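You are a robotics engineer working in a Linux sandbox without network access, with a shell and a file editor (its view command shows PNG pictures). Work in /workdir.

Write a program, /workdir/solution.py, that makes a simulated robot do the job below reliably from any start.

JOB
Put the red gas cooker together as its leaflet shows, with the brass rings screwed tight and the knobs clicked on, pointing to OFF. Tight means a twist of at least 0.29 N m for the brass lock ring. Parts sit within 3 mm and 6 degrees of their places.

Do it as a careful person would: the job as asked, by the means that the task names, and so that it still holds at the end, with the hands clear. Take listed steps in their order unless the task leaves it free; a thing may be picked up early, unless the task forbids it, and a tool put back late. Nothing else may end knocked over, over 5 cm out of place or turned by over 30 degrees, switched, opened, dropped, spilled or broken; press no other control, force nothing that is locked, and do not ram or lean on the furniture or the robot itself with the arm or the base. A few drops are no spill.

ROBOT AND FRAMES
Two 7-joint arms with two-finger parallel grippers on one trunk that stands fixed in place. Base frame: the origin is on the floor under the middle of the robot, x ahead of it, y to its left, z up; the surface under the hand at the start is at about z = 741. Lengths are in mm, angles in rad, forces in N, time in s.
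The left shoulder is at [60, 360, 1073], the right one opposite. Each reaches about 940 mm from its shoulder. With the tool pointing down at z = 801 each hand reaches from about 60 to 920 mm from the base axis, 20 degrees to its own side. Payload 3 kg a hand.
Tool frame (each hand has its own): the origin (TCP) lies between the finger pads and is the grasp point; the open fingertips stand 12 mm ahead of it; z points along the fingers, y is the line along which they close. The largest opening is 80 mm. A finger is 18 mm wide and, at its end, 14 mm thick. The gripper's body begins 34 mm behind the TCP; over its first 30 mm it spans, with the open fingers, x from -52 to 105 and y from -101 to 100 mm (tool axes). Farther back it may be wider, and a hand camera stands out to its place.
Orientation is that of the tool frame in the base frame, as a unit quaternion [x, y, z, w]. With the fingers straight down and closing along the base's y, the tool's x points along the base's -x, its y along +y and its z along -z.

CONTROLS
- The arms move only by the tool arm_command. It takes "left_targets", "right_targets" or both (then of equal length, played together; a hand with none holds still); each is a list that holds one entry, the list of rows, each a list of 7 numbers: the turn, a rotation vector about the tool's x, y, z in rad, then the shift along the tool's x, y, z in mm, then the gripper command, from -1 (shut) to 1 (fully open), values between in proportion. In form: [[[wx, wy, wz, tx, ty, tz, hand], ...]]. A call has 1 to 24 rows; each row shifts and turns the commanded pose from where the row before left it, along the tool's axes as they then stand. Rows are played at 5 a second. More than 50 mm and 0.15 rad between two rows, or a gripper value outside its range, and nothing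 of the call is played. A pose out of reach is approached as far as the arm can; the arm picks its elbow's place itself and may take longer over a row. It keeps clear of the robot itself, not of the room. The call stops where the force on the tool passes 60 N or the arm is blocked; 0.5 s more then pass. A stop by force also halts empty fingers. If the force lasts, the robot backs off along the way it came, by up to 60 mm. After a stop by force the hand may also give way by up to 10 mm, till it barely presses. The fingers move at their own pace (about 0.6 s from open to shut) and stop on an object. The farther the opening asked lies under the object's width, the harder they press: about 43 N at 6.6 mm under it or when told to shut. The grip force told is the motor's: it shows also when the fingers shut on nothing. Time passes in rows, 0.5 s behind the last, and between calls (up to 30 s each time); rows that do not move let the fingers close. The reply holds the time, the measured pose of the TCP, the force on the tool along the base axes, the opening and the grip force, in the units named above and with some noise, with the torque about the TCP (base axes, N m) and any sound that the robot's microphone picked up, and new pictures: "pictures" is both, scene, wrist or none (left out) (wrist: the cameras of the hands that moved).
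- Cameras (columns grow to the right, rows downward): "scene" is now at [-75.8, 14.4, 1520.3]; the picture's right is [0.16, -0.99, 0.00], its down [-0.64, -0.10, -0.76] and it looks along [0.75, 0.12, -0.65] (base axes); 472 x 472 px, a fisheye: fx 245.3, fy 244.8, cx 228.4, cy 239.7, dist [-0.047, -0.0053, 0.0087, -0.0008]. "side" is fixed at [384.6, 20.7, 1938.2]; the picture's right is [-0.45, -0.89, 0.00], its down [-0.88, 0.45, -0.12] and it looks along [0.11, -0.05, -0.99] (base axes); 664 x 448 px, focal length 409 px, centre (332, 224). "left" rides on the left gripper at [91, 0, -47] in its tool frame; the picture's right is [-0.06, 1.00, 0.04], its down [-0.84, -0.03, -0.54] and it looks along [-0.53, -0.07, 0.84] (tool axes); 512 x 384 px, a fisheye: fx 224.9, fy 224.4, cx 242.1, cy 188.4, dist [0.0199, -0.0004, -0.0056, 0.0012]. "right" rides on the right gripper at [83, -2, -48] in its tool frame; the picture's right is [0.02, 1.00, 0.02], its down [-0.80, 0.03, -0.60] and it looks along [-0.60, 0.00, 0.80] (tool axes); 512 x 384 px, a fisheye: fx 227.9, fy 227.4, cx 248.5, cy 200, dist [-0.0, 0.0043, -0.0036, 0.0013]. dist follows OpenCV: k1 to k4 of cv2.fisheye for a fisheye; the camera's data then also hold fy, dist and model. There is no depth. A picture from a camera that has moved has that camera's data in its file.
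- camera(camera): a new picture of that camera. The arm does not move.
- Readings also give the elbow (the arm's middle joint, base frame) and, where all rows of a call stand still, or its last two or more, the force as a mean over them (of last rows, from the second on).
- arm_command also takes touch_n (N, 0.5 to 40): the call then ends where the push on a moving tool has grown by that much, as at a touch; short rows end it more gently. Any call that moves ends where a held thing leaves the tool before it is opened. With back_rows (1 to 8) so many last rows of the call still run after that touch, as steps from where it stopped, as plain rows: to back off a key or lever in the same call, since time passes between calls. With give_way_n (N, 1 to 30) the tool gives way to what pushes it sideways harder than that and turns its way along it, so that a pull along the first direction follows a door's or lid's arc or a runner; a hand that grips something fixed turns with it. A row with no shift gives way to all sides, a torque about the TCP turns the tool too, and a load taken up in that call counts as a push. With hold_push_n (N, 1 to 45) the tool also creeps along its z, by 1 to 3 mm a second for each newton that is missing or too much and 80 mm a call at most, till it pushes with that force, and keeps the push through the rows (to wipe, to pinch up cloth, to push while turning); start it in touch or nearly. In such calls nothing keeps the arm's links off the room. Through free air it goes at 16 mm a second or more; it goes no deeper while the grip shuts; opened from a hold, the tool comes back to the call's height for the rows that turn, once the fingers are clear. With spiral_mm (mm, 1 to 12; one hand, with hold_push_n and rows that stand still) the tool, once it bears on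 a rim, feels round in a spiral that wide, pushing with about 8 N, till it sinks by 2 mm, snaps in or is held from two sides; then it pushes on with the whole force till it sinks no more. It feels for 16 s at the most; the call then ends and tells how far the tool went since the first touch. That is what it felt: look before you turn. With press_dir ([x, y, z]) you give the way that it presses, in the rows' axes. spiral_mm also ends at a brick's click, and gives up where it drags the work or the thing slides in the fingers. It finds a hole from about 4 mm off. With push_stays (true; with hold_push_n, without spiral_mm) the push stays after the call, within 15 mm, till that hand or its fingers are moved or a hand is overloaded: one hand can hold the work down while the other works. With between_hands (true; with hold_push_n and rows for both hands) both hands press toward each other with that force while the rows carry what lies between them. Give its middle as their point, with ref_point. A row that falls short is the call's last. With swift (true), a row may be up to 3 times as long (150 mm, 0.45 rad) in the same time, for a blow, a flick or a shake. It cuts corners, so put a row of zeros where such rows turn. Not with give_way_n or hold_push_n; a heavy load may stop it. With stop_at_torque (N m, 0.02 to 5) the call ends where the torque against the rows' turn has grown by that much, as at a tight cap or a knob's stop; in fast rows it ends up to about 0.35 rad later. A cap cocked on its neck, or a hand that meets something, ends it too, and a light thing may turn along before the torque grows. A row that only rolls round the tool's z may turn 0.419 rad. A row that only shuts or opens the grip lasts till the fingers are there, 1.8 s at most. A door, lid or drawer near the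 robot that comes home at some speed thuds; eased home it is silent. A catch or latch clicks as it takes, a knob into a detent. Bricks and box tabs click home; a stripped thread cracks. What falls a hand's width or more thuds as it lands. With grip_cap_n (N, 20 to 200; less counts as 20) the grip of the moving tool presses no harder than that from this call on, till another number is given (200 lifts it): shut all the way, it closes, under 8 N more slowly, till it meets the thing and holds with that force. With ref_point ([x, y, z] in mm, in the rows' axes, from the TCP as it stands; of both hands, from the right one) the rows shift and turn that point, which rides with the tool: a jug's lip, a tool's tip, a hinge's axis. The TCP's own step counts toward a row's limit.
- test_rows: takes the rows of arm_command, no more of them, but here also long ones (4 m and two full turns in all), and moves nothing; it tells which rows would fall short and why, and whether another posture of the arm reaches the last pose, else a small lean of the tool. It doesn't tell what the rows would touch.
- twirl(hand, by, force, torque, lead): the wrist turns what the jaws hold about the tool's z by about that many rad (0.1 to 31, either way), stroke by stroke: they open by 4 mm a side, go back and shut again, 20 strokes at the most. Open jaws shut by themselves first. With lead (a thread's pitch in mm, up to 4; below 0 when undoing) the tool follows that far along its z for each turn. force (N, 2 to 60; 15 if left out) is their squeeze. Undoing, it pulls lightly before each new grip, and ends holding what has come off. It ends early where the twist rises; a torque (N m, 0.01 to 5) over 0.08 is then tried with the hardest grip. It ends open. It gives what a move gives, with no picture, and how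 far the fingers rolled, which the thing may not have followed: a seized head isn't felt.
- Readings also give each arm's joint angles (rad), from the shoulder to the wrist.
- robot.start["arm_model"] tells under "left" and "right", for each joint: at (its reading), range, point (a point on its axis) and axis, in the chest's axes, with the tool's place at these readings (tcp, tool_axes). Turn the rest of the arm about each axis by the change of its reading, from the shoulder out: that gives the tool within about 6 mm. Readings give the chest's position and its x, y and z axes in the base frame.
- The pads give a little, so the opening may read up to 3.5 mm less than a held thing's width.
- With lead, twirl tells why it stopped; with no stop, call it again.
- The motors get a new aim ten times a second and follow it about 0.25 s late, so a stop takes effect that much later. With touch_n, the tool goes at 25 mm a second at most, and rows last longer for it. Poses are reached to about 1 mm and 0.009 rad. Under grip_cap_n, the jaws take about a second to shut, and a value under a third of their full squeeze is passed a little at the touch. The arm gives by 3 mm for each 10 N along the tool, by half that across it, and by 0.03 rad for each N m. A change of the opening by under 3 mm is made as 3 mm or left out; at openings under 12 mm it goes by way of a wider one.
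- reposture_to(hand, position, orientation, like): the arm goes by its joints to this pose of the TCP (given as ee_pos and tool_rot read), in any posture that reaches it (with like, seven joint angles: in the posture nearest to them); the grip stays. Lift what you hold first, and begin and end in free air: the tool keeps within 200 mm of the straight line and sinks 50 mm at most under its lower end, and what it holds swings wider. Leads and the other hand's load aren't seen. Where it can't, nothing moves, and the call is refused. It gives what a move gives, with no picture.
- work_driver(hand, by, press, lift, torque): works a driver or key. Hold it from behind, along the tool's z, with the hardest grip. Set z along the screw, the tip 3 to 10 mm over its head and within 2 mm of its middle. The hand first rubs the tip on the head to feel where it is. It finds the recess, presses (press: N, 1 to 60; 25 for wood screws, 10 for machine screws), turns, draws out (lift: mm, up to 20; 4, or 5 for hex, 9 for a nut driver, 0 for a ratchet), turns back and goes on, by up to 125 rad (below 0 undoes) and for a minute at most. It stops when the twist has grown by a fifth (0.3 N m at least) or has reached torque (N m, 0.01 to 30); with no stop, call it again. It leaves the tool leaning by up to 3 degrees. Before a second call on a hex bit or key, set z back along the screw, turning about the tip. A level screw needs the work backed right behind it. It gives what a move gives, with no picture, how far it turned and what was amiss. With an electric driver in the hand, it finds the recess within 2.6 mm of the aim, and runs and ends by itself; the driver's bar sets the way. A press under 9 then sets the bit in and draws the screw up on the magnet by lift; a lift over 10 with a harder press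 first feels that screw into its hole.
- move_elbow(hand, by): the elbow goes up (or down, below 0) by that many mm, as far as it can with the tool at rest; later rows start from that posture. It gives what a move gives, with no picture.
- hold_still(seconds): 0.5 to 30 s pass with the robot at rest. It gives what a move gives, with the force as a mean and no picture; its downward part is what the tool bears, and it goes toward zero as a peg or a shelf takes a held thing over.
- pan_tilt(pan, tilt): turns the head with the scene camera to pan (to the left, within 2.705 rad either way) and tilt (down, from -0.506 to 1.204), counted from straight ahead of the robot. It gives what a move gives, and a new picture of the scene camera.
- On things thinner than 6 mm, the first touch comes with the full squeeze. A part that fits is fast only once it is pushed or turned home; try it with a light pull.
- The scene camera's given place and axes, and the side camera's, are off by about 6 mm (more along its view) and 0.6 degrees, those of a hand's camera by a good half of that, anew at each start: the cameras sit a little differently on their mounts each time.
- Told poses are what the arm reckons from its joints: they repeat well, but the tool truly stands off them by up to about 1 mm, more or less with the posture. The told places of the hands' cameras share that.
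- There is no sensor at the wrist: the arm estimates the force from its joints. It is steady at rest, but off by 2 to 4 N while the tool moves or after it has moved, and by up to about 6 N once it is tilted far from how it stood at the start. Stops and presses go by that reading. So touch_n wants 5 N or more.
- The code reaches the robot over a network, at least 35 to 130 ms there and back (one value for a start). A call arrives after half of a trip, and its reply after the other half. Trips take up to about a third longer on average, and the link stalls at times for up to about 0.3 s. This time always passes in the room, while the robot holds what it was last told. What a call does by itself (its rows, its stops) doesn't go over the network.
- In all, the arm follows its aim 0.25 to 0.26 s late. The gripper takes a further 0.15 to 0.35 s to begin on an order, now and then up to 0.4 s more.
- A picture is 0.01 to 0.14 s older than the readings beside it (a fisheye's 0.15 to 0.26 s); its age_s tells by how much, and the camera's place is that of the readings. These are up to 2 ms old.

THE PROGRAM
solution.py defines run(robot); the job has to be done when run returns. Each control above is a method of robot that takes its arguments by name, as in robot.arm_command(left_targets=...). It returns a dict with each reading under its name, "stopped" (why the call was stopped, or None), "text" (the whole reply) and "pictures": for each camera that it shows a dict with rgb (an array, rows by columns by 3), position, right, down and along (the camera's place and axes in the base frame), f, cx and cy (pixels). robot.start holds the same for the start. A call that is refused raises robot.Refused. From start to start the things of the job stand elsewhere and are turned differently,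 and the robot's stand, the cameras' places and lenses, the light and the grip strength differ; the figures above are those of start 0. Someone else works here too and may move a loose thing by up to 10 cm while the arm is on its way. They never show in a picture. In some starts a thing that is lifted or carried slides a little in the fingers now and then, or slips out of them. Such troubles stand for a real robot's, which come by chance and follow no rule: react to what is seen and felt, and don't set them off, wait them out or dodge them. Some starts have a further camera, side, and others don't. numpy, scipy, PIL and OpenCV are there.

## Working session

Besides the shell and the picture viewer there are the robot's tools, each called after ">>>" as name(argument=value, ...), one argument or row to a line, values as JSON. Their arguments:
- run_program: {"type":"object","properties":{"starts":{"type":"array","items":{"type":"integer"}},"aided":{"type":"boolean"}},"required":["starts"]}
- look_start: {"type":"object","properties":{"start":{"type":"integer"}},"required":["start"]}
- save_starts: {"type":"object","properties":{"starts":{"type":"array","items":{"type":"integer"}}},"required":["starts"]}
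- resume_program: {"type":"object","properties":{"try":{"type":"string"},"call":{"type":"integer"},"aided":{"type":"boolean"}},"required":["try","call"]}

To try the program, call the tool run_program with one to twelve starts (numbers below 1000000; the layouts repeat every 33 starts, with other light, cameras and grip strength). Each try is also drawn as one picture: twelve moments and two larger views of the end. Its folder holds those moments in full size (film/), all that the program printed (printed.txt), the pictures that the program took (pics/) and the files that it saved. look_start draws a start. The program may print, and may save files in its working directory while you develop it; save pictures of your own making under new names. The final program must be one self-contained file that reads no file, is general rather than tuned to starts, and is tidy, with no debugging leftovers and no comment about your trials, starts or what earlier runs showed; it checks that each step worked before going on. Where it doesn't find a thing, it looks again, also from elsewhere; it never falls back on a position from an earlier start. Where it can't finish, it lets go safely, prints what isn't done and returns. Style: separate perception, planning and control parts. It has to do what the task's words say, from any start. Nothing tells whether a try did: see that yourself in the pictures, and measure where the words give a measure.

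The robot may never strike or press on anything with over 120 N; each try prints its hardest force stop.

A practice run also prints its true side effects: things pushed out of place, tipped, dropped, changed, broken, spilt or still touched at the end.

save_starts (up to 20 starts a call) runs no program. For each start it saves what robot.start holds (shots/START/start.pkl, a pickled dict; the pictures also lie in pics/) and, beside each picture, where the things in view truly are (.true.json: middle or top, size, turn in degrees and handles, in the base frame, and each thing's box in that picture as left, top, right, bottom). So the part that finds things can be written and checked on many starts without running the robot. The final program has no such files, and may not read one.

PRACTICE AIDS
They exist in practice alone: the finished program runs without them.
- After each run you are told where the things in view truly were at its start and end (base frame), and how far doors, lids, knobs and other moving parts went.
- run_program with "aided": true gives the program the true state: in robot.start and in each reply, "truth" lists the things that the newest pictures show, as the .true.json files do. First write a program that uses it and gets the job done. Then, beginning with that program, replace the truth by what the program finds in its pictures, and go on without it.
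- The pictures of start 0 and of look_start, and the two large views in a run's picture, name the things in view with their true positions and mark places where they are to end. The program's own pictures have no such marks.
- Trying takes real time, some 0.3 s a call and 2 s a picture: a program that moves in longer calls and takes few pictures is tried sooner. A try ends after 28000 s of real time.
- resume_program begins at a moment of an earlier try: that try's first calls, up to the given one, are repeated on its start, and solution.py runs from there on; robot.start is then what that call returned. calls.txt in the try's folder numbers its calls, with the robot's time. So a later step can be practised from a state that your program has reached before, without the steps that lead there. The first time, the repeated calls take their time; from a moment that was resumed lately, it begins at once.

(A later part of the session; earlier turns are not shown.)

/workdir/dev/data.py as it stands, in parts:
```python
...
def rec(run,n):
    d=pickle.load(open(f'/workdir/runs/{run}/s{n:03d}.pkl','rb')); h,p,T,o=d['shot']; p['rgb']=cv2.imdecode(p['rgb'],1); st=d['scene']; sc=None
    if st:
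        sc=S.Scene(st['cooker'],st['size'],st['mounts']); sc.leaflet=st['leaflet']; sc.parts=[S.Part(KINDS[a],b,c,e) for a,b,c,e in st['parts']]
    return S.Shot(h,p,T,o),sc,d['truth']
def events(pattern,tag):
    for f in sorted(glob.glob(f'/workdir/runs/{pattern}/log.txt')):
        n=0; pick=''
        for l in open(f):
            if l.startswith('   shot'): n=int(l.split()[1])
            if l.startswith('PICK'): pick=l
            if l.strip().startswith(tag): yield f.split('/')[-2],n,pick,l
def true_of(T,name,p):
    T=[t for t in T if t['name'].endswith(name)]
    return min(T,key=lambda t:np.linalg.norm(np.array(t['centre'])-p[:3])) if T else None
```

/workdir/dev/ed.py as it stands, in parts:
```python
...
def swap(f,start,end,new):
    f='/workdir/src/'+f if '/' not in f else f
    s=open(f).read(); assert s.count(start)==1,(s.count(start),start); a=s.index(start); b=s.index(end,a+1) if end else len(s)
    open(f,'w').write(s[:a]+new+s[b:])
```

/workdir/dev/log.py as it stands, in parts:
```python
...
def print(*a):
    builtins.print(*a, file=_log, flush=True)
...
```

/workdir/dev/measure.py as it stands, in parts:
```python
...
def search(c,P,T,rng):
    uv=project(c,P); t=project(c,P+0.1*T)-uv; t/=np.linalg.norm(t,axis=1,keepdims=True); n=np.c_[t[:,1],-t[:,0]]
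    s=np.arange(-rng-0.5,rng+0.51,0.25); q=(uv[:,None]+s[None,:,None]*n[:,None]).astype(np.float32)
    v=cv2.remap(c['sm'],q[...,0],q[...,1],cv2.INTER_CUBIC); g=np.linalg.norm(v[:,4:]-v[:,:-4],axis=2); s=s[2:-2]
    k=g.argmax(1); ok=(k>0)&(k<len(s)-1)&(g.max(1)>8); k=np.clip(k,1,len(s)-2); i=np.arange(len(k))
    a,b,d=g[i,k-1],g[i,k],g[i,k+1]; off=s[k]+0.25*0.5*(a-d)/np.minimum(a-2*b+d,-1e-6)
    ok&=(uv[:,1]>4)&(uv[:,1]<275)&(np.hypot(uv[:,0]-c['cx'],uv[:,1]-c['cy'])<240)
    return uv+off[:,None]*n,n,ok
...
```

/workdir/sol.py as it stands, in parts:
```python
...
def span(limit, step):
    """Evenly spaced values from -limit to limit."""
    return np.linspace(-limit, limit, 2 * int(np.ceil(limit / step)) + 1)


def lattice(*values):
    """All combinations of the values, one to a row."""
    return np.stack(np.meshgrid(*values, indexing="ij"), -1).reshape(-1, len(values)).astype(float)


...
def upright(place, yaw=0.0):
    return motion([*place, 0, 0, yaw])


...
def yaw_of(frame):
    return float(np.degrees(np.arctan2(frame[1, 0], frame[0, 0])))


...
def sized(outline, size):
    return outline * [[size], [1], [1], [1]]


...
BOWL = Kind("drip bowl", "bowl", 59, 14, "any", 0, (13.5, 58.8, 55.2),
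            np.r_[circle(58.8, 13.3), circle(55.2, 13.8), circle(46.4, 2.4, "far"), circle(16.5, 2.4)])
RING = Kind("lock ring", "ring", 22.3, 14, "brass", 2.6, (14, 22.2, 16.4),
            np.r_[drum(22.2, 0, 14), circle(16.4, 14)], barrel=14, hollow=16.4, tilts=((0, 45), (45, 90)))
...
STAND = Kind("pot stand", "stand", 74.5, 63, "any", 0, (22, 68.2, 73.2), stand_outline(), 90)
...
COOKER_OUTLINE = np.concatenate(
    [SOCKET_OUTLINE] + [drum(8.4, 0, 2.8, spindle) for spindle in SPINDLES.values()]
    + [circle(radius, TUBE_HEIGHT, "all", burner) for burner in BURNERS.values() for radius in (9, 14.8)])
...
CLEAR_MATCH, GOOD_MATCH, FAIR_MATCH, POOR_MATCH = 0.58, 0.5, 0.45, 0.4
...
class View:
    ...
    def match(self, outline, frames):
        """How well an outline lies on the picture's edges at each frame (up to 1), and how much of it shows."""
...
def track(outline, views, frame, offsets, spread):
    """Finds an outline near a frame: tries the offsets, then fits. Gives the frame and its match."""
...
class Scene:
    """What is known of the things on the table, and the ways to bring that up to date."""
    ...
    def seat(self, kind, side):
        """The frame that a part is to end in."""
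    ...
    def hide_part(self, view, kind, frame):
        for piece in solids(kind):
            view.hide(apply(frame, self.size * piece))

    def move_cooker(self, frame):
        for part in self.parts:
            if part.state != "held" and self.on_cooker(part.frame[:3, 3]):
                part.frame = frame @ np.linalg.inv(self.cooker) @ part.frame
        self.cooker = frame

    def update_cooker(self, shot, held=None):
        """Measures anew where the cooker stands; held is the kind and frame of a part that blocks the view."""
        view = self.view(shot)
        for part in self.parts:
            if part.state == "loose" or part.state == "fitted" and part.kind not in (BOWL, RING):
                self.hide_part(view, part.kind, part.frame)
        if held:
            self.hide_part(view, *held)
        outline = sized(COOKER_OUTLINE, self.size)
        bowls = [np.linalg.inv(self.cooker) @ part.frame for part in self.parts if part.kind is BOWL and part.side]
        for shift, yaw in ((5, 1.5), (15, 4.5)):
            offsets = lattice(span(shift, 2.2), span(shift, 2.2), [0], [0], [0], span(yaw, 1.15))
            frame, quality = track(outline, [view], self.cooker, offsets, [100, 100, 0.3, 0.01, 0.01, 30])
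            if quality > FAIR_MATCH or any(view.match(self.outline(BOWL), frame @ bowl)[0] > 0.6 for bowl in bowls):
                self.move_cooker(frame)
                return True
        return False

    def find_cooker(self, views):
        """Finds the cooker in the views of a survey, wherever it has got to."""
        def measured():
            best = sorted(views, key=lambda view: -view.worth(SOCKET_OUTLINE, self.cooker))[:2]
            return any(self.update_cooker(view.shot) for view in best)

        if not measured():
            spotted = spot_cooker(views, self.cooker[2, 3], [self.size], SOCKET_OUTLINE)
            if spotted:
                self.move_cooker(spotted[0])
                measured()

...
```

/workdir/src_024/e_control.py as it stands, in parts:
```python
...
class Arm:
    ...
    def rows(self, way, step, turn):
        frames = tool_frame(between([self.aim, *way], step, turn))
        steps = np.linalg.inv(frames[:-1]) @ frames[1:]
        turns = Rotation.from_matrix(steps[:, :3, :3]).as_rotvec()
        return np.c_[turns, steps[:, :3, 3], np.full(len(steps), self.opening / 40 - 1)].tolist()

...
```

```bash
cd /workdir && sed -n '228,259p' runs/029_start91/log.txt | cut -c1-200
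```

```text
   382.8 r to [839.5 -56.4 824.6 29.3 30.0 -0.1] e [0.2 0.1 -0.2 -0.1 0.0 0.0] F [0.5 -3.2 1.4] Tz 0.09 w 40.4/0 {'grip_cap_n': 40}  
   384.0 r to [839.5 -56.4 817.6 29.3 30.0 -0.1] e [0.3 0.1 6.8 -0.2 0.2 0.1] F [0.1 -3.9 11.4] Tz 0.15 w 40.4/0   
   387.8 r to [839.5 -56.4 817.3 -30.7 30.0 -0.1] e [0.7 0.1 6.0 -0.1 -0.1 0.5] F [-1.2 -3.2 9.1] Tz 0.08 w 40.4/0 {'stop_at_torque': 0.36}  
   389.3 r to [839.5 -56.4 824.3 -30.7 30.0 -0.1] e [-0.5 0.2 -1.0 -0.2 -0.3 0.4] F [0.3 -1.1 -1.5] Tz 0.07 w 40.4/0  q[0.3 1.2 0.2 0.9 -0.8 0.9 -1.7] 
   391.3 r to [839.5 -56.4 824.3 -30.7 30.0 -0.1] e [-0.5 0.5 -0.1 0.2 -0.1 -0.2] F [0.9 -1.0 0.0] Tz -0.01 w 51.6/52 {'grip_cap_n': 200}  
   393.6 r to [839.6 -56.6 823.2 29.2 30.0 -0.0] e [-0.4 0.1 0.1 -0.1 0.1 0.3] F [-0.3 -2.1 1.8] Tz -0.01 w 51.6/52  q[-0.1 1.2 0.6 1.2 -0.9 0.5 -2.9] 
   395.0 r to [839.2 -56.5 823.3 29.0 30.1 0.3] e [-0.4 0.4 0.2 0.0 0.0 0.0] F [-0.5 -2.4 1.9] Tz -0.02 w 40.4/0 {'grip_cap_n': 40}  
   396.2 r to [839.2 -56.5 816.3 29.0 30.1 0.3] e [-0.2 0.4 7.2 -0.1 0.1 -0.0] F [-3.3 -3.4 12.2] Tz 0.01 w 40.4/0   
   400.0 r to [839.2 -56.5 816.0 -31.0 30.1 0.3] e [0.4 -0.2 6.4 -0.3 0.2 0.1] F [-0.9 -1.8 9.1] Tz 0.09 w 40.4/0 {'stop_at_torque': 0.36}  
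   401.5 r to [839.2 -56.5 823.0 -31.0 30.1 0.3] e [-0.8 0.1 -0.5 -0.2 0.1 0.0] F [-0.5 0.7 -1.8] Tz 0.13 w 40.4/0  q[0.3 1.2 0.2 0.9 -0.9 0.9 -1.7] 
   403.4 r to [839.2 -56.5 823.0 -31.0 30.1 0.3] e [-0.6 0.2 0.3 -0.1 -0.1 0.1] F [-0.6 1.1 1.0] Tz -0.03 w 51.6/52 {'grip_cap_n': 200}  
   405.8 r to [839.6 -56.6 823.1 29.2 30.0 -0.0] e [-1.0 0.1 -0.1 -0.0 -0.1 -0.1] F [1.3 -3.0 1.0] Tz 0.31 w 51.6/52  q[-0.1 1.2 0.6 1.2 -0.9 0.5 -2.9] 
   407.2 r to [838.6 -56.5 823.0 29.2 29.9 -0.1] e [-0.1 0.3 0.2 0.0 0.0 0.0] F [0.6 -2.7 1.5] Tz 0.37 w 40.4/0 {'grip_cap_n': 40}  
   408.4 r to [838.6 -56.5 816.0 29.2 29.9 -0.1] e [0.1 0.3 7.2 -0.1 0.2 -0.0] F [-1.6 -4.3 10.2] Tz 0.31 w 40.4/0   
   412.1 r to [838.6 -56.5 815.7 -30.8 29.9 -0.1] e [0.3 1.3 6.6 0.4 0.2 0.3] F [-2.0 -2.7 8.0] Tz 0.55 w 40.4/0 {'stop_at_torque': 0.36}  
   413.1 r to [838.6 -56.5 822.7 -30.8 29.9 -0.1] e [0.2 0.7 -0.3 0.2 0.1 0.2] F [1.6 0.1 -0.8] Tz 0.23 w 40.4/0  q[0.3 1.2 0.2 0.9 -0.9 0.9 -1.7] 
   414.2 r to [838.6 -56.5 822.7 -30.8 29.9 -0.1] e [0.2 0.7 0.5 -0.3 0.0 0.2] F [1.4 -2.0 -1.5] Tz 0.03 w 51.6/52 {'grip_cap_n': 200}  
   416.6 r to [839.6 -56.6 823.1 29.2 30.0 -0.0] e [-0.3 0.3 1.3 0.0 -0.0 -0.3] F [1.6 -2.6 1.6] Tz 0.21 w 51.6/52  q[-0.1 1.2 0.6 1.2 -0.9 0.5 -2.9] 
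   418.0 r to [839.3 -56.3 824.4 29.2 30.0 -0.3] e [-0.2 0.0 0.0 -0.1 -0.3 0.2] F [2.3 -0.3 1.8] Tz 0.26 w 40.8/0 {'grip_cap_n': 40}  
   419.2 r to [839.3 -56.3 817.4 29.2 30.0 -0.3] e [-0.1 -0.1 7.0 -0.0 0.0 0.1] F [-2.3 -3.3 12.3] Tz 0.2 w 40.4/0   
   420.1 r to [839.3 -56.3 817.1 -30.8 30.0 -0.3] e [0.0 -0.6 6.3 59.5 0.3 0.2] F [1.3 -4.0 0.0] Tz 0.26 w 40.8/0 {'stop_at_torque': 0.36}  stopped in row 2 (right hand): the torque grew by the amount
   421.1 r to [839.3 -56.9 823.4 28.7 30.3 -0.1] e [0.2 0.8 0.2 0.0 0.0 0.0] F [0.9 -3.5 0.0] Tz 0.23 w 51.6/52 {'grip_cap_n': 200}  
   422.1 r to [839.6 -56.6 823.1 29.2 30.0 -0.0] e [-0.1 0.4 0.5 0.0 0.3 -0.1] F [1.2 -3.2 -0.1] Tz 0.25 w 51.6/52  q[-0.1 1.2 0.6 1.2 -0.9 0.5 -2.9] 
   423.4 r to [839.5 -56.2 823.6 29.2 30.3 -0.1] e [0.0 -0.1 -0.1 0.0 0.0 0.0] F [1.7 -2.8 0.0] Tz -0.04 w 40.4/0 {'grip_cap_n': 40}  
   424.6 r to [839.5 -56.2 816.6 29.2 30.3 -0.1] e [0.3 -0.1 6.9 -0.0 0.2 0.1] F [-2.2 -4.2 9.8] Tz 0.04 w 40.4/0   
   426.1 r to [839.5 -56.2 816.4 -5.8 30.3 -0.1] e [0.9 0.1 6.5 32.7 0.0 -0.1] F [0.5 -2.3 2.4] Tz 0.16 w 40.8/0 {'stop_at_torque': 0.52}  stopped in row 3 (right hand): the torque grew by the amount 
   427.1 r to [840.4 -56.1 822.9 26.9 30.3 -0.2] e [-0.1 0.0 -0.2 0.0 0.0 0.0] F [1.1 -2.3 1.4] Tz 0.18 w 51.6/52 {'grip_cap_n': 200}  
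   428.7 r to [840.4 -56.1 847.9 26.9 30.3 -0.2] e [0.2 0.0 0.3 0.0 0.0 0.0] F [2.9 -2.1 -1.2] Tz 0.08 w 51.6/52   
   430.4 r to [840.6 -56.1 878.2 26.9 30.3 -0.2] e [-0.3 0.2 -0.5 0.0 0.0 0.0] F [1.1 -1.9 -0.2] Tz -0.07 w 79.6/80   
   shot 26
   434.3 r to [783.6 -78.4 921.5 -68.7 0.0 0.0] e [0.1 -0.1 0.1 0.1 0.0 0.2] F [-1.1 -0.7 -0.2] Tz -0.12 w 79.6/80  q[0.1 1.0 0.4 1.0 -0.4 1.2 -1.4] 
   shot 27
```

```bash
cd /workdir && ls runs | tail -50 | tr '\n' ' '; ls runs/029_start91 | head -20; cat dev/data.py; cat dev/show.sh
```

```text
025_start60 025_start61 025_start62 025_start63 025_start64 025_start65 026_start54 026_start66 026_start67 026_start68 026_start69 026_start70 026_start71 026_start72 026_start73 026_start74 027_start40 027_start52 027_start54 027_start75 027_start76 027_start77 027_start78 027_start79 027_start80 027_start81 027_start82 027_start83 028_start66 028_start67 028_start69 028_start70 028_start71 028_start73 028_start84 028_start85 028_start86 028_start87 029_start88 029_start89 029_start90 029_start91 029_start92 029_start93 029_start94 029_start95 029_start96 029_start97 029_start98 029_start99 calls.txt
film
film.png
log.txt
pics
printed.txt
s001.pkl
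s002.pkl
s003.pkl
s004.pkl
s005.pkl
s006.pkl
s007.pkl
s008.pkl
s009.pkl
s010.pkl
s011.pkl
s012.pkl
s013.pkl
s014.pkl
import pickle,glob,sys; sys.path.insert(0,'/workdir')
from camlib import *
def data(s): return pickle.load(open(sorted(glob.glob(f'/workdir/runs/*_start{s}/data.pkl'))[-1],'rb'))
import sol as S, time
np.set_printoptions(suppress=True,linewidth=200)
def shots(D,key): return [S.Shot(h,p,S.tool_frame(q),80) for h,p,q in D[key]]
def truths(D,name): return [t for t in D['truth'] if t['name'].endswith(name)]
def draw(v,items,f=2,mask=True):
    im=gam(np.asarray(v.lens['rgb']),0.7).copy()
    im=cv2.resize(im,None,fx=f,fy=f,interpolation=cv2.INTER_CUBIC)
    if mask:
        cs=cv2.findContours(cv2.resize(v.clear,None,fx=f,fy=f,interpolation=0),cv2.RETR_LIST,cv2.CHAIN_APPROX_NONE)[0]; cv2.drawContours(im,cs,-1,(0,255,255),1)
    for o,F in items:
        px,n,fa,sh=v.trace(o,v.from_base@F)
        for u in px[sh]: cv2.circle(im,(int(round((u[0]+.5)*f-.5)),int(round((u[1]+.5)*f-.5))),1 if f>=2 else 0,(0,255,0),-1)
    return im
KINDS={k.name:k for k,_ in S.PLACES}
def rec(run,n):
    d=pickle.load(open(f'/workdir/runs/{run}/s{n:03d}.pkl','rb')); h,p,T,o=d['shot']; p['rgb']=cv2.imdecode(p['rgb'],1); st=d['scene']; sc=None
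    if st:
        sc=S.Scene(st['cooker'],st['size'],st['mounts']); sc.leaflet=st['leaflet']; sc.parts=[S.Part(KINDS[a],b,c,e) for a,b,c,e in st['parts']]
    return S.Shot(h,p,T,o),sc,d['truth']
def events(pattern,tag):
    for f in sorted(glob.glob(f'/workdir/runs/{pattern}/log.txt')):
        n=0; pick=''
        for l in open(f):
            if l.startswith('   shot'): n=int(l.split()[1])
            if l.startswith('PICK'): pick=l
            if l.strip().startswith(tag): yield f.split('/')[-2],n,pick,l
def true_of(T,name,p):
    T=[t for t in T if t['name'].endswith(name)]
    return min(T,key=lambda t:np.linalg.norm(np.array(t['centre'])-p[:3])) if T else None
awk -v a="   shot $2" -v n=$3 '$0==a{f=1} f&&c++<n' /workdir/runs/$1/log.txt | grep -v "^   shot\|^Trouble" | sed 's/ q\[.*\]//; s/{.*}//' | cut -c1-${4:-170}; echo
```

```bash
cd /workdir && cat > dev/t_turn.py <<'E'
import glob,re,sys,numpy as np
pat=re.compile(r'to \[(.*?)\] e \[(.*?)\] F \[(.*?)\] Tz (\S+) w (\S+)/')
allb=[]
for f in sorted(sum([glob.glob(f'/workdir/runs/{p}_*/log.txt') for p in sys.argv[1:]],[])):
    prev=None; rows=[]
    for l in open(f):
        m=pat.search(l)
        if m:
            cur=[np.array(m[i].split(),float) for i in (1,2,3)]+[float(m[4])]
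            t=re.search(r"stop_at_torque': ([\d.]+)",l)
            if t: rows.append((float(t[1]),'stopped' in l,prev[3],cur[3],prev[2][2],cur[2][2],prev[0][3]-cur[0][3]-cur[1][3],cur[0][4],prev[1][2]))
            prev=cur
        if l.startswith('  COOKER') and rows:
            R=np.array(rows); free=R[R[:,1]==0]; allb+=list(R[:,2]-np.median(R[:,2]))
            print(f.split('/')[-2][1:],f'n{len(R)} lean{R[0,7]:.0f} F0 {R[:,4].mean():.0f} F1 {free[:,5].mean():.0f} T0 {R[:,2].mean():.2f}+-{R[:,2].std():.2f} T1 {free[:,3].mean():.2f}+-{free[:,3].std():.2f}',
                  ' '.join(f"{r[0]:.2f}{'S' if r[1] else '-'}{r[6]:.0f}" for r in R if r[1] or r[0]>0.36),'yaw',l.split()[-1][:-1]); rows=[]
print(np.percentile(allb,[1,5,50,95,99,100]))
E
python dev/t_turn.py 025 027 029
```

```text
25_start45 n10 lean0 F0 12 F1 10 T0 -0.01+-0.08 T1 -0.00+-0.06 0.36S36 0.52S7 yaw 0.0
25_start45 n20 lean22 F0 10 F1 10 T0 0.12+-0.13 T1 -0.01+-0.10 0.36S33 0.52-35 0.36S29 0.52S3 yaw 0.2
25_start54 n15 lean22 F0 9 F1 9 T0 -0.23+-0.08 T1 -0.16+-0.10 0.36S19 0.52S4 yaw 0.6
25_start54 n9 lean0 F0 10 F1 8 T0 0.02+-0.07 T1 -0.01+-0.10 0.36S67 0.52S8 yaw 0.5
25_start56 n10 lean-0 F0 13 F1 9 T0 0.06+-0.10 T1 0.04+-0.06 0.36S72 0.52S2 yaw 0.2
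25_start56 n10 lean-0 F0 10 F1 9 T0 -0.02+-0.09 T1 -0.02+-0.07 0.36S71 0.52S2 yaw -0.1
25_start57 n20 lean38 F0 9 F1 9 T0 -0.04+-0.16 T1 -0.19+-0.06 0.36S56 0.52S5 yaw -0.3
25_start57 n17 lean22 F0 9 F1 9 T0 -0.05+-0.11 T1 -0.14+-0.11 0.36S4 0.52S1 yaw -0.0
25_start58 n26 lean30 F0 9 F1 8 T0 0.10+-0.12 T1 0.15+-0.12 0.36S52 0.52-35 0.36S10 0.52-35 0.36S11 0.45S26 yaw 0.1
25_start58 n15 lean0 F0 11 F1 8 T0 0.06+-0.11 T1 0.07+-0.16 0.36S21 0.52-35 0.36S87 0.52-34 0.36S1 0.45S1 yaw -0.3
25_start59 n11 lean-0 F0 13 F1 11 T0 -0.03+-0.06 T1 0.01+-0.08 0.36S34 0.52S5 yaw -0.1
25_start59 n11 lean0 F0 11 F1 10 T0 -0.04+-0.08 T1 -0.01+-0.13 0.36S20 0.52S24 yaw -0.2
25_start60 n12 lean0 F0 12 F1 11 T0 -0.21+-0.10 T1 -0.18+-0.07 0.36S25 0.52-35 0.36S79 0.52S11 yaw -0.0
25_start60 n11 lean0 F0 13 F1 11 T0 -0.23+-0.08 T1 -0.13+-0.06 0.36S62 0.52-35 0.36S68 0.52S10 yaw -0.2
25_start61 n10 lean-0 F0 10 F1 8 T0 -0.07+-0.05 T1 -0.07+-0.05 0.36S78 0.52S4 yaw -4.5
25_start61 n25 lean30 F0 12 F1 10 T0 0.21+-0.10 T1 0.05+-0.16 0.36S18 0.52-35 0.36S7 0.52S8 yaw 0.0
25_start62 n22 lean38 F0 12 F1 10 T0 0.01+-0.11 T1 0.18+-0.07 0.36S60 0.52-35 0.36S57 0.52-34 0.36S29 0.45S0 yaw -0.0
25_start62 n17 lean22 F0 10 F1 11 T0 -0.00+-0.10 T1 -0.04+-0.07 0.36S63 0.52S18 yaw 0.1
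25_start63 n11 lean0 F0 13 F1 11 T0 0.12+-0.11 T1 0.15+-0.04 0.36S17 0.52S3 yaw -0.4
25_start63 n10 lean-0 F0 12 F1 9 T0 -0.02+-0.08 T1 -0.03+-0.05 0.36S50 0.52S3 yaw 0.2
25_start64 n11 lean0 F0 11 F1 10 T0 0.12+-0.11 T1 0.12+-0.10 0.36S68 0.52-35 0.36S55 0.52S5 yaw -0.7
25_start64 n10 lean-0 F0 11 F1 8 T0 -0.09+-0.06 T1 -0.07+-0.07 0.36S16 0.52S19 yaw 0.2
25_start65 n14 lean22 F0 10 F1 9 T0 -0.11+-0.12 T1 -0.08+-0.09 0.36S14 0.52S2 yaw -0.1
25_start65 n9 lean0 F0 11 F1 10 T0 -0.16+-0.07 T1 -0.11+-0.10 0.36S52 0.52S1 yaw -0.2
27_start40 n23 lean30 F0 11 F1 11 T0 0.12+-0.09 T1 0.15+-0.06 0.36S12 0.52S10 yaw 0.0
27_start40 n11 lean-0 F0 12 F1 10 T0 0.16+-0.11 T1 0.20+-0.05 0.36S40 0.52S12 yaw -0.1
27_start52 n22 lean30 F0 13 F1 12 T0 0.10+-0.08 T1 0.12+-0.06 0.36S48 0.52S19 yaw -1.6
27_start52 n11 lean-0 F0 13 F1 10 T0 0.15+-0.07 T1 0.13+-0.06 0.36S81 0.52S23 yaw -0.0
27_start54 n15 lean30 F0 10 F1 8 T0 -0.30+-0.12 T1 -0.20+-0.10 0.36S33 0.52S4 yaw 1.0
27_start54 n9 lean-0 F0 10 F1 8 T0 0.02+-0.06 T1 -0.04+-0.07 0.36S45 0.52S17 yaw 0.1
27_start75 n9 lean0 F0 13 F1 11 T0 0.01+-0.10 T1 0.10+-0.11 0.36S88 0.52S1 yaw 0.7
27_start75 n10 lean-0 F0 14 F1 13 T0 0.00+-0.09 T1 0.04+-0.16 0.36S11 0.52S6 yaw -0.6
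27_start76 n20 lean30 F0 8 F1 9 T0 -0.03+-0.13 T1 -0.03+-0.07 0.36S31 0.52S12 yaw 0.1
27_start76 n10 lean-0 F0 12 F1 11 T0 0.06+-0.08 T1 0.12+-0.06 0.36S89 0.52S2 yaw 0.2
27_start77 n15 lean-0 F0 12 F1 11 T0 -0.05+-0.14 T1 0.03+-0.13 0.36S31 0.52-35 0.36S28 0.52-35 0.36S67 0.45-35 0.36S4 0.40S4 yaw -0.3
27_start77 n11 lean-0 F0 11 F1 10 T0 -0.02+-0.03 T1 0.01+-0.09 0.36S32 0.52S2 yaw 0.1
27_start78 n15 lean30 F0 12 F1 10 T0 0.22+-0.15 T1 0.18+-0.09 0.36S73 0.52S5 yaw 0.2
27_start78 n9 lean-0 F0 13 F1 12 T0 -0.10+-0.06 T1 -0.08+-0.10 0.36S62 0.52S2 yaw 0.1
27_start79 n13 lean0 F0 11 F1 11 T0 0.07+-0.08 T1 0.09+-0.11 0.36S66 0.52-35 0.36S46 0.52S18 yaw -0.4
27_start79 n18 lean22 F0 11 F1 9 T0 -0.00+-0.06 T1 0.12+-0.07 0.36S52 0.52S32 yaw -0.1
27_start80 n11 lean0 F0 13 F1 11 T0 -0.02+-0.06 T1 -0.02+-0.06 0.36S34 0.52S6 yaw -0.1
27_start80 n11 lean-0 F0 12 F1 11 T0 0.05+-0.06 T1 0.08+-0.04 0.36S37 0.52S9 yaw 0.1
27_start81 n19 lean30 F0 11 F1 10 T0 -0.01+-0.15 T1 -0.02+-0.14 0.36S18 0.52-35 0.36S55 0.52S-0 yaw 2.1
27_start81 n11 lean-0 F0 15 F1 13 T0 -0.02+-0.06 T1 0.03+-0.10 0.36S1 0.52S14 yaw 0.1
27_start82 n9 lean0 F0 12 F1 11 T0 0.10+-0.07 T1 0.16+-0.05 0.36S15 0.52S2 yaw 0.1
27_start82 n9 lean0 F0 13 F1 11 T0 0.03+-0.05 T1 0.00+-0.08 0.36S25 0.52S1 yaw 0.0
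27_start83 n10 lean-0 F0 13 F1 12 T0 0.01+-0.11 T1 0.02+-0.07 0.36S86 0.52-35 0.36S40 0.52S11 yaw -0.3
27_start83 n9 lean0 F0 11 F1 9 T0 -0.01+-0.10 T1 0.05+-0.04 0.36S15 0.52S2 yaw -0.0
29_start88 n20 lean30 F0 10 F1 10 T0 0.10+-0.11 T1 0.15+-0.12 0.36S60 0.52S6 yaw 0.0
29_start88 n10 lean0 F0 11 F1 10 T0 0.09+-0.09 T1 0.12+-0.03 0.36S74 0.52S2 yaw 0.2
29_start89 n10 lean0 F0 12 F1 12 T0 0.02+-0.11 T1 0.07+-0.08 0.36S70 0.52S3 yaw -0.2
29_start89 n10 lean-0 F0 10 F1 9 T0 -0.18+-0.08 T1 -0.11+-0.05 0.36S66 0.52S5 yaw 0.2
29_start90 n20 lean30 F0 10 F1 8 T0 -0.06+-0.08 T1 0.13+-0.07 0.36S53 0.52S26 yaw 0.1
29_start90 n16 lean22 F0 11 F1 8 T0 0.05+-0.05 T1 0.19+-0.07 0.36S71 0.52S3 yaw 0.0
29_start91 n24 lean30 F0 11 F1 9 T0 0.15+-0.10 T1 0.04+-0.13 0.36S0 0.52S2 yaw -1.4
29_start92 n11 lean0 F0 12 F1 9 T0 -0.07+-0.12 T1 -0.04+-0.06 0.36S26 0.52S32 yaw -0.4
29_start92 n11 lean-0 F0 14 F1 11 T0 0.12+-0.09 T1 0.08+-0.06 0.36S12 0.52S13 yaw 0.1
29_start93 n11 lean-0 F0 12 F1 10 T0 -0.04+-0.10 T1 -0.08+-0.08 0.36S52 0.52S4 yaw 0.0
29_start93 n10 lean0 F0 14 F1 12 T0 -0.08+-0.06 T1 -0.09+-0.10 0.36S75 0.52S12 yaw -0.3
29_start94 n10 lean-0 F0 13 F1 12 T0 -0.06+-0.04 T1 -0.01+-0.06 0.36S77 0.52S2 yaw -0.0
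29_start94 n23 lean22 F0 10 F1 10 T0 -0.18+-0.09 T1 -0.15+-0.05 0.36S18 0.52S1 yaw 0.3
29_start95 n22 lean38 F0 10 F1 10 T0 -0.26+-0.12 T1 -0.02+-0.10 0.36S60 0.52-35 0.36S56 0.52-35 0.36S60 0.45-35 0.36S57 0.40S1 yaw 0.3
29_start95 n21 lean22 F0 12 F1 12 T0 -0.16+-0.14 T1 -0.08+-0.10 0.36S44 0.52S2 yaw -0.0
29_start96 n11 lean-0 F0 11 F1 11 T0 0.07+-0.10 T1 0.04+-0.07 0.36S29 0.52S1 yaw 0.1
29_start96 n11 lean0 F0 12 F1 11 T0 0.05+-0.10 T1 0.10+-0.06 0.36S121 0.52-35 0.36S47 0.52S6 yaw -0.1
29_start97 n11 lean-0 F0 9 F1 9 T0 0.21+-0.09 T1 0.18+-0.09 0.36S37 0.52S2 yaw -0.2
29_start97 n10 lean0 F0 14 F1 12 T0 -0.10+-0.10 T1 -0.01+-0.06 0.36S6 0.52S1 yaw 0.1
29_start98 n13 lean30 F0 12 F1 11 T0 -0.09+-0.10 T1 -0.00+-0.08 0.36S75 0.52S2 yaw -0.1
29_start98 n8 lean-0 F0 13 F1 13 T0 -0.07+-0.09 T1 -0.09+-0.06 0.36S69 0.52S29 yaw -0.2
29_start99 n10 lean-0 F0 14 F1 12 T0 0.18+-0.06 T1 0.21+-0.05 0.36S69 0.52S1 yaw -0.1
29_start99 n10 lean0 F0 11 F1 10 T0 -0.11+-0.10 T1 -0.04+-0.07 0.36S12 0.52S16 yaw 0.2
[-0.2871 -0.17    0.      0.16    0.2492  0.68  ]
```

```bash
cd /workdir && python - <<'E'
import sys,re; sys.path.insert(0,'dev')
from data import *
n=0
for pat in ('024_*','025_*','026_*','027_*','028_*','029_*'):
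    for run,k,pick,l in events(pat,'COOKER'):
        q=eval(re.search(r'\[.*?\]',l)[0]); n+=1
        if q[-1]<=0.47 and run!='029_start91': print(run,k,pick.split('[')[0][5:],l.strip())
print(n)
E
```

```text
024_start47 114 knob left  COOKER False [0.4, 0.4] [0.0 -0.0 0.0 0.0 -0.0 0.0]
024_start47 125 knob left  COOKER False [0.4, 0.4] [0.0 0.0 -0.0 0.0 -0.0 0.0]
024_start47 136 knob left  COOKER False [0.41, 0.41] [0.0 -0.0 0.0 0.0 0.0 0.0]
024_start47 147 knob left  COOKER False [0.39, 0.39] [0.0 0.0 0.0 0.0 -0.0 0.0]
024_start47 158 knob left  COOKER False [0.4, 0.4] [0.0 0.0 0.0 0.0 0.0 0.0]
024_start47 169 knob left  COOKER False [0.41, 0.41] [-0.0 0.0 0.0 -0.0 -0.0 -0.0]
024_start47 180 knob left  COOKER False [0.4, 0.4] [0.0 0.0 0.0 0.0 0.0 -0.0]
024_start47 191 knob left  COOKER False [0.38, 0.38] [0.0 0.0 0.0 0.0 0.0 -0.0]
024_start47 202 knob left  COOKER False [0.39, 0.39] [0.0 0.0 0.0 -0.0 0.0 0.0]
024_start47 213 knob left  COOKER False [0.41, 0.41] [0.0 0.0 0.0 0.0 0.0 0.0]
024_start50 69 large flame spreader right  COOKER False [0.41, 0.37] [0.0 -0.0 -0.0 -0.0 0.0 -0.0]
024_start50 89 large flame spreader right  COOKER True [0.45] [-1.2 -0.7 0.2 -0.0 -0.0 -0.1]
024_start50 90 large flame spreader right  COOKER False [0.4, 0.4] [0.0 -0.0 0.0 -0.0 0.0 0.0]
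024_start50 101 large flame spreader right  COOKER False [0.43, 0.44] [-0.0 0.0 0.0 -0.0 -0.0 0.0]
024_start50 112 large flame spreader right  COOKER False [0.44, 0.45] [0.0 -0.0 0.0 0.0 0.0 -0.0]
024_start50 123 large flame spreader right  COOKER False [0.44, 0.44] [0.0 0.0 0.0 -0.0 -0.0 0.0]
024_start50 134 large flame spreader right  COOKER False [0.44, 0.44] [0.0 -0.0 -0.0 -0.0 -0.0 0.0]
024_start50 145 large flame spreader right  COOKER True [0.46] [-1.4 -1.6 0.2 -0.0 -0.0 0.0]
024_start50 153 large burner cover right  COOKER True [0.45] [-0.8 0.5 0.2 -0.0 -0.0 -0.1]
024_start50 207 pot stand right  COOKER False [0.31, 0.36] [-0.0 0.0 0.0 -0.0 -0.0 0.0]
024_start50 219 pot stand right  COOKER False [0.2, 0.24] [0.0 0.0 0.0 0.0 -0.0 0.0]
024_start50 235 pot stand right  COOKER False [0.39, 0.39] [0.0 -0.0 0.0 -0.0 0.0 -0.0]
024_start50 247 pot stand right  COOKER False [0.41, 0.41] [0.0 0.0 0.0 -0.0 -0.0 0.0]
024_start50 259 pot stand right  COOKER False [0.38, 0.36] [0.0 0.0 0.0 0.0 0.0 -0.0]
024_start50 271 pot stand right  COOKER False [0.37, 0.37] [0.0 0.0 -0.0 0.0 0.0 0.0]
024_start50 283 pot stand right  COOKER False [0.4, 0.4] [0.0 -0.0 0.0 0.0 0.0 -0.0]
024_start50 295 pot stand right  COOKER False [0.22, 0.22] [0.0 0.0 0.0 -0.0 0.0 0.0]
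024_start53 35 drip bowl left  COOKER False [0.43, 0.43] [0.0 0.0 -0.0 -0.0 -0.0 -0.0]
024_start53 57 drip bowl left  COOKER True [0.46] [0.1 -1.1 0.5 0.0 -0.0 -0.1]
024_start53 89 small flame spreader right  COOKER False [0.44, 0.44] [0.0 0.0 0.0 -0.0 0.0 -0.0]
024_start54 77 small flame spreader right  COOKER True [0.47] [0.4 -1.0 0.3 -0.0 -0.0 0.0]
024_start54 146 small burner cover right  COOKER False [0.44, 0.44] [0.0 0.0 -0.0 -0.0 -0.0 -0.0]
025_start54 52 pot stand left  COOKER False [0.24, 0.44] [-0.0 0.0 0.0 -0.0 0.0 0.0]
025_start54 63 pot stand left  COOKER False [0.04, 0.3] [-0.0 -0.0 0.0 -0.0 0.0 0.0]
025_start54 71 pot stand left  COOKER True [0.47] [0.8 -7.5 -0.0 -0.0 -0.0 -0.7]
025_start54 77 pot stand right  COOKER False [0.06, 0.23] [0.0 0.0 0.0 0.0 -0.0 -0.0]
025_start54 87 pot stand right  COOKER False [0.44, 0.44] [0.0 -0.0 0.0 -0.0 -0.0 0.0]
025_start58 54 pot stand right  COOKER False [0.45, 0.45] [-0.0 -0.0 0.0 0.0 -0.0 0.0]
025_start61 30 lock ring left  COOKER False [0.38, 0.36] [-0.0 0.0 -0.0 0.0 0.0 0.0]
025_start61 39 large flame spreader right  COOKER False [0.22, 0.22] [-0.0 0.0 -0.0 0.0 0.0 0.0]
025_start61 39 large flame spreader right  COOKER False [0.25, 0.27] [-0.0 0.0 -0.0 0.0 0.0 0.0]
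025_start61 41 large flame spreader left  COOKER False [0.09, 0.2] [-0.0 0.0 -0.0 0.0 0.0 0.0]
025_start61 49 large flame spreader left  COOKER False [0.2, 0.21] [-0.0 0.0 -0.0 0.0 0.0 0.0]
025_start61 49 large flame spreader left  COOKER False [0.22, 0.22] [-0.0 0.0 -0.0 0.0 0.0 0.0]
025_start61 51 large flame spreader left  COOKER False [0.12, 0.26] [-0.0 0.0 -0.0 0.0 0.0 0.0]
025_start61 59 large flame spreader left  COOKER False [0.21, 0.2] [-0.0 0.0 -0.0 0.0 0.0 0.0]
025_start61 59 large flame spreader left  COOKER False [0.22, 0.24] [-0.0 0.0 -0.0 0.0 0.0 0.0]
025_start61 61 large flame spreader left  COOKER False [0.09, 0.21] [-0.0 0.0 -0.0 0.0 0.0 0.0]
025_start61 69 large flame spreader left  COOKER False [0.23, 0.23] [-0.0 0.0 -0.0 0.0 0.0 0.0]
025_start61 69 large flame spreader left  COOKER False [0.27, 0.27] [-0.0 0.0 -0.0 0.0 0.0 0.0]
025_start61 71 large flame spreader left  COOKER False [0.14, 0.21] [-0.0 0.0 -0.0 0.0 0.0 0.0]
025_start61 79 large flame spreader left  COOKER False [0.19, 0.2] [-0.0 0.0 -0.0 0.0 0.0 0.0]
025_start61 79 large flame spreader left  COOKER False [0.19, 0.22] [-0.0 0.0 -0.0 0.0 0.0 0.0]
025_start61 81 large flame spreader left  COOKER False [0.15, 0.29] [-0.0 0.0 -0.0 0.0 0.0 0.0]
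025_start61 89 large flame spreader left  COOKER False [0.21, 0.19] [-0.0 0.0 -0.0 0.0 0.0 0.0]
025_start61 89 large flame spreader left  COOKER False [0.19, 0.23] [-0.0 0.0 -0.0 0.0 0.0 0.0]
025_start61 91 large flame spreader left  COOKER False [0.08, 0.23] [-0.0 0.0 -0.0 0.0 0.0 0.0]
025_start61 99 large flame spreader left  COOKER False [0.22, 0.22] [-0.0 0.0 -0.0 0.0 0.0 0.0]
025_start61 99 large flame spreader left  COOKER False [0.25, 0.27] [-0.0 0.0 -0.0 0.0 0.0 0.0]
025_start61 101 large flame spreader left  COOKER False [0.15, 0.28] [-0.0 0.0 -0.0 0.0 0.0 0.0]
025_start61 109 large flame spreader left  COOKER False [0.19, 0.2] [-0.0 0.0 -0.0 0.0 0.0 0.0]
025_start61 109 large flame spreader left  COOKER False [0.19, 0.21] [-0.0 0.0 -0.0 0.0 0.0 0.0]
025_start61 111 large flame spreader left  COOKER False [0.15, 0.28] [-0.0 0.0 -0.0 0.0 0.0 0.0]
025_start61 119 large flame spreader left  COOKER False [0.21, 0.2] [-0.0 0.0 -0.0 0.0 0.0 0.0]
025_start61 119 large flame spreader left  COOKER False [0.23, 0.24] [-0.0 0.0 -0.0 0.0 0.0 0.0]
025_start61 128 large flame spreader left  COOKER False [0.21, 0.22] [-0.0 0.0 -0.0 0.0 0.0 0.0]
025_start61 128 large flame spreader left  COOKER False [0.26, 0.26] [-0.0 0.0 -0.0 0.0 0.0 0.0]
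025_start61 130 large flame spreader left  COOKER False [0.15, 0.26] [-0.0 0.0 -0.0 0.0 0.0 0.0]
025_start61 138 large flame spreader left  COOKER False [0.19, 0.19] [-0.0 0.0 -0.0 0.0 0.0 0.0]
025_start61 138 large flame spreader left  COOKER False [0.22, 0.23] [-0.0 0.0 -0.0 0.0 0.0 0.0]
025_start61 140 large flame spreader left  COOKER False [0.14, 0.28] [-0.0 0.0 -0.0 0.0 0.0 0.0]
025_start61 148 large flame spreader left  COOKER False [0.21, 0.18] [-0.0 0.0 -0.0 0.0 0.0 0.0]
025_start61 148 large flame spreader left  COOKER False [0.2, 0.24] [-0.0 0.0 -0.0 0.0 0.0 0.0]
025_start61 150 large flame spreader left  COOKER False [0.12, 0.22] [-0.0 0.0 -0.0 0.0 0.0 0.0]
025_start61 158 large flame spreader left  COOKER False [0.22, 0.22] [-0.0 0.0 -0.0 0.0 0.0 0.0]
025_start61 158 large flame spreader left  COOKER False [0.27, 0.27] [-0.0 0.0 -0.0 0.0 0.0 0.0]
025_start61 160 large flame spreader left  COOKER False [0.14, 0.27] [-0.0 0.0 -0.0 0.0 0.0 0.0]
025_start63 55 pot stand left  COOKER True [0.46] [-1.2 -2.0 0.0 -0.0 -0.0 0.7]
025_start65 57 pot stand left  COOKER True [0.46] [-0.4 0.2 -0.0 0.0 0.0 -0.1]
026_start68 269 pot stand right  COOKER False [0.38, 0.38] [0.0 -0.0 0.0 -0.0 0.0 0.0]
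026_start68 279 pot stand right  COOKER True [0.46] [-1.8 -0.2 -0.1 0.0 -0.0 0.4]
026_start68 281 pot stand right  COOKER True [0.45, 0.45] [1.1 0.1 0.0 0.0 -0.0 -0.4]
026_start71 319 pot stand right  COOKER True [0.45] [0.2 0.2 0.0 -0.0 0.0 -0.0]
026_start71 320 pot stand right  COOKER True [0.45] [-1.3 0.5 -0.0 -0.0 0.0 1.0]
026_start72 240 pot stand right  COOKER False [0.41, 0.41] [0.0 -0.0 0.0 -0.0 0.0 -0.0]
026_start72 259 pot stand left  COOKER False [0.39, 0.39] [0.0 -0.0 0.0 -0.0 -0.0 0.0]
027_start40 77 pot stand right  COOKER True [0.28] [-1.2 -0.9 -0.0 -0.0 0.0 0.2]
027_start40 78 pot stand right  COOKER True [0.36] [0.1 0.2 -0.0 -0.0 0.0 -0.1]
027_start40 79 pot stand right  COOKER True [0.35] [0.5 0.1 -0.0 0.0 0.0 -0.1]
027_start52 76 pot stand left  COOKER True [0.42] [0.3 0.1 -0.0 0.0 0.0 0.1]
027_start52 77 pot stand left  COOKER True [0.4] [-0.3 -0.0 0.0 0.0 -0.0 -0.1]
027_start52 78 pot stand left  COOKER True [0.36] [0.2 -0.2 0.1 0.0 -0.0 -0.0]
027_start54 96 pot stand right  COOKER True [0.26] [0.3 -0.3 -0.0 0.0 0.0 -0.7]
027_start54 97 pot stand right  COOKER True [0.24] [0.6 -0.5 0.0 -0.0 -0.0 0.6]
027_start54 98 pot stand right  COOKER True [0.27] [-0.8 -0.4 -0.0 0.0 -0.0 0.3]
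027_start75 69 pot stand left  COOKER True [0.44] [0.6 -0.9 -0.0 0.0 0.0 0.1]
027_start76 64 pot stand left  COOKER True [0.41] [0.2 0.6 0.1 0.0 -0.0 -0.0]
027_start77 69 pot stand left  COOKER True [0.43] [-0.3 -0.1 0.0 0.0 -0.0 0.0]
027_start78 68 pot stand right  COOKER True [0.35] [-1.0 -1.6 -0.1 -0.0 0.0 0.3]
027_start79 61 pot stand right  COOKER True [0.43] [-0.8 -0.9 -0.1 0.0 0.0 0.1]
027_start79 62 pot stand right  COOKER True [0.39] [-0.1 0.0 -0.0 0.0 0.0 0.1]
027_start79 66 pot stand left  COOKER True [0.4] [-0.1 0.9 0.0 0.0 0.0 -0.2]
027_start80 68 pot stand left  COOKER True [0.43] [0.0 -0.9 0.0 0.0 -0.0 0.1]
027_start81 68 pot stand left  COOKER False [0.25, 0.22] [-0.0 -0.0 0.0 0.0 0.0 -0.0]
027_start81 79 pot stand left  COOKER True [0.42] [1.0 -0.7 0.0 0.0 0.0 -0.0]
027_start81 82 pot stand left  COOKER True [0.38] [0.2 0.2 0.1 -0.0 -0.0 0.1]
027_start82 61 pot stand right  COOKER True [0.34] [-0.3 -0.4 -0.1 -0.0 0.0 0.1]
027_start82 65 pot stand left  COOKER True [0.38] [-0.5 0.5 0.0 -0.0 0.0 -0.3]
027_start82 66 pot stand left  COOKER True [0.39] [-0.9 -0.3 -0.0 -0.0 0.0 0.1]
027_start83 60 pot stand left  COOKER True [0.45] [-0.0 1.3 -0.0 -0.0 -0.0 -0.1]
027_start83 64 pot stand right  COOKER True [0.47] [-0.9 -1.0 -0.1 0.0 0.0 -0.2]
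027_start83 65 pot stand right  COOKER True [0.44] [0.2 1.5 0.0 0.0 -0.0 0.3]
028_start69 289 pot stand right  COOKER True [0.46] [-0.7 2.2 0.1 0.0 -0.0 0.1]
028_start69 290 pot stand right  COOKER True [0.46] [-0.0 -0.5 -0.0 0.0 -0.0 0.1]
028_start69 303 pot stand left  COOKER True [0.29] [5.6 -3.8 -0.1 -0.0 0.0 2.5]
028_start69 304 pot stand left  COOKER True [0.31] [-4.7 1.7 -0.1 -0.0 0.0 -1.4]
028_start69 305 pot stand left  COOKER True [0.38] [-1.1 2.0 0.0 -0.0 -0.0 -1.2]
028_start73 222 pot stand right  COOKER False [0.44, 0.44] [0.0 0.0 0.0 0.0 0.0 -0.0]
028_start73 236 pot stand right  COOKER True [0.41] [0.2 0.1 0.1 0.0 0.0 0.0]
028_start73 240 pot stand right  COOKER True [0.41] [-0.8 -0.3 -0.0 -0.0 0.0 0.0]
028_start84 219 pot stand right  COOKER True [0.43] [-0.0 0.2 0.0 0.0 0.0 0.2]
029_start88 64 pot stand left  COOKER True [0.45] [0.4 -0.5 -0.0 0.0 0.0 -0.1]
029_start89 60 pot stand left  COOKER True [0.43] [-0.4 1.1 0.0 -0.0 0.0 0.0]
029_start89 64 pot stand right  COOKER True [0.37] [-1.0 -1.3 -0.1 0.0 0.0 0.3]
029_start90 66 pot stand left  COOKER True [0.44] [-0.6 -0.8 0.0 -0.0 -0.0 0.3]
029_start92 60 pot stand right  COOKER True [0.47] [-0.8 -0.7 0.0 0.0 -0.0 0.2]
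029_start92 61 pot stand right  COOKER True [0.45] [0.0 -0.1 0.0 0.0 0.0 0.1]
029_start93 65 pot stand left  COOKER True [0.4] [-0.0 1.3 -0.1 -0.0 0.0 -0.4]
029_start93 71 pot stand right  COOKER True [0.38] [0.1 0.5 0.0 -0.0 0.0 -1.0]
029_start94 63 pot stand left  COOKER True [0.45] [0.1 -0.3 -0.1 -0.0 0.0 -0.0]
029_start94 67 pot stand right  COOKER True [0.4] [0.2 -1.2 -0.1 0.0 0.0 0.3]
029_start94 68 pot stand right  COOKER True [0.39] [0.8 0.3 -0.0 -0.0 0.0 -0.2]
029_start95 93 pot stand right  COOKER True [0.36] [-1.0 -1.3 -0.0 0.0 0.0 0.4]
029_start96 62 pot stand right  COOKER True [0.39] [0.1 0.2 0.1 -0.0 -0.0 -0.5]
029_start96 68 pot stand left  COOKER True [0.36] [0.3 -0.5 0.1 0.0 -0.0 0.0]
029_start97 60 pot stand right  COOKER True [0.27] [0.0 -0.6 -0.0 0.0 -0.0 0.0]
029_start97 64 pot stand left  COOKER True [0.41] [0.6 -0.7 -0.1 0.0 0.0 -0.0]
029_start98 66 pot stand right  COOKER True [0.33] [0.2 -2.4 -0.1 0.0 0.0 -0.3]
029_start98 68 pot stand right  COOKER True [0.41] [0.2 2.2 -0.0 -0.0 -0.0 0.3]
029_start99 61 pot stand right  COOKER True [0.4] [-2.3 -0.5 0.0 0.0 -0.0 -0.1]
029_start99 62 pot stand right  COOKER True [0.37] [0.2 1.5 0.1 0.0 -0.0 -0.3]
029_start99 66 pot stand left  COOKER True [0.28] [3.9 -1.7 0.0 -0.0 -0.0 1.8]
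029_start99 67 pot stand left  COOKER True [0.27] [-0.6 0.6 -0.0 -0.0 0.0 -0.2]
029_start99 68 pot stand left  COOKER True [0.31] [-4.2 1.8 0.1 0.0 -0.0 -1.7]
2202
```

```bash
cd /workdir && python - <<'E'
import sys; sys.path.insert(0,'dev')
from ed import *
swap('c_perception.py','    def update_cooker','    def find_cooker','''    def update_cooker(self, shot, held=None):
        """Measures anew where the cooker stands; held is the kind and frame of a part that blocks the view.

        A held stand hides most of the marks. Then a fitted bowl may confirm the place, but the yaw is kept.
        """
        view = self.view(shot)
        for part in self.parts:
            if part.state == "loose" or part.state == "fitted" and part.kind not in (BOWL, RING):
                self.hide_part(view, part.kind, part.frame)
        if held:
            self.hide_part(view, *held)
        outline, blocked = sized(COOKER_OUTLINE, self.size), bool(held) and held[0] is STAND
        bowls = [np.linalg.inv(self.cooker) @ part.frame for part in self.parts if part.kind is BOWL and part.side]
        for shift, yaw in ((5, 0 if blocked else 1.5), (15, 4.5)):
            offsets = lattice(span(shift, 2.2), span(shift, 2.2), [0], [0], [0], span(yaw, 1.15))
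            spread = [100, 100, 0.3, 0.01, 0.01, 30 if yaw else 0.05]
            frame, quality = track(outline, [view], self.cooker, offsets, spread)
            by_bowl = not yaw and any(view.match(self.outline(BOWL), frame @ bowl)[0] > CLEAR_MATCH for bowl in bowls)
            if quality > FAIR_MATCH or by_bowl:
                self.move_cooker(frame)
                return True
        return False

''')
E
cp sol.py /tmp/sol_old.py; python dev/build.py log; cat > dev/t_ck.py <<'E'
import sys,re; sys.path.insert(0,'/workdir/dev')
from data import *
import importlib.util
sp=importlib.util.spec_from_file_location('O','/tmp/sol_old.py'); O=importlib.util.module_from_spec(sp); sys.modules['O']=O; sp.loader.exec_module(O)
import types
old=types.FunctionType(O.Scene.update_cooker.__code__,S.__dict__,'x',O.Scene.update_cooker.__defaults__)
R=[]
for pat in sys.argv[1:]:
    for run,k,pick,l in events(pat,'HELD'):
        if 'stand' not in pick: continue
        row=[]
        for fn in (old,S.Scene.update_cooker):
            shot,sc,T=rec(run,k); st=[p for p in sc.parts if p.state=='held'][0]
            t=true_of(T,'pot stand',shot.tool[:3,3])
            F=S.upright([*t['centre'][:2],t['foot_top_z'][0]],t['yaw']+45)
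            F,q=S.track(sc.outline(S.STAND),[sc.view(shot)],F,S.lattice([-1,0,1],[-1,0,1],[0],[0],[0],[-1,0,1]),[2,2,2,2,2,2])
            c0=sc.cooker; ok=fn(sc,shot,(S.STAND,F))
            side=min(S.SIDES,key=lambda s:np.linalg.norm(sc.seat(S.STAND,s)[:2,3]-F[:2,3]))
            c1=sc.seat(S.STAND,side); sc.cooker=c0; d=np.linalg.inv(sc.seat(S.STAND,side))@c1
            row+=[ok,np.hypot(*d[:2,3]),S.yaw_of(d)]
        R.append(row)
        if not(row[0] and row[3]) or max(row[1],row[4])>2 or abs(row[2])>0.8: print(run,k,round(q,2),np.round(row,1))
R=np.array(R,float); print(len(R),R.mean(0).round(2),R.std(0).round(2))
E
python dev/t_ck.py '027_*' '029_*'
```

```text
027_start54 96 0.66 [ 1.   2.1  0.1  0.   0.  -0. ]
027_start54 97 0.64 [1.  1.8 2.1 1.  1.8 0. ]
027_start54 98 0.69 [1.  1.2 1.4 1.  0.7 0. ]
027_start75 62 0.54 [1.  3.  0.2 1.  3.  0. ]
027_start78 64 0.7 [ 1.   2.1 -0.3  1.   1.8 -0. ]
027_start80 64 0.74 [ 1.   2.6 -0.1  1.   2.7 -0. ]
027_start82 61 0.71 [ 1.   0.4  0.   1.   2.  -0. ]
027_start82 66 0.64 [ 1.   3.   0.8  0.   0.  -0. ]
029_start95 93 0.64 [1.  1.9 1.4 1.  1.  0. ]
029_start97 60 0.7 [ 1.   0.7  0.   1.   3.7 -0. ]
029_start98 66 0.7 [ 1.   2.8  0.2  1.   2.7 -0. ]
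029_start99 61 0.73 [ 1.   2.3 -0.1  1.   2.3 -0. ]
029_start99 62 0.71 [1.  0.8 1.6 1.  1.3 0. ]
029_start99 66 0.64 [ 1.   1.7  1.8  1.   0.8 -0. ]
029_start99 68 0.49 [0. 0. 0. 0. 0. 0.]
82 [0.99 0.96 0.1  0.96 0.88 0.  ] [0.11 0.69 0.45 0.19 0.72 0.01]
```

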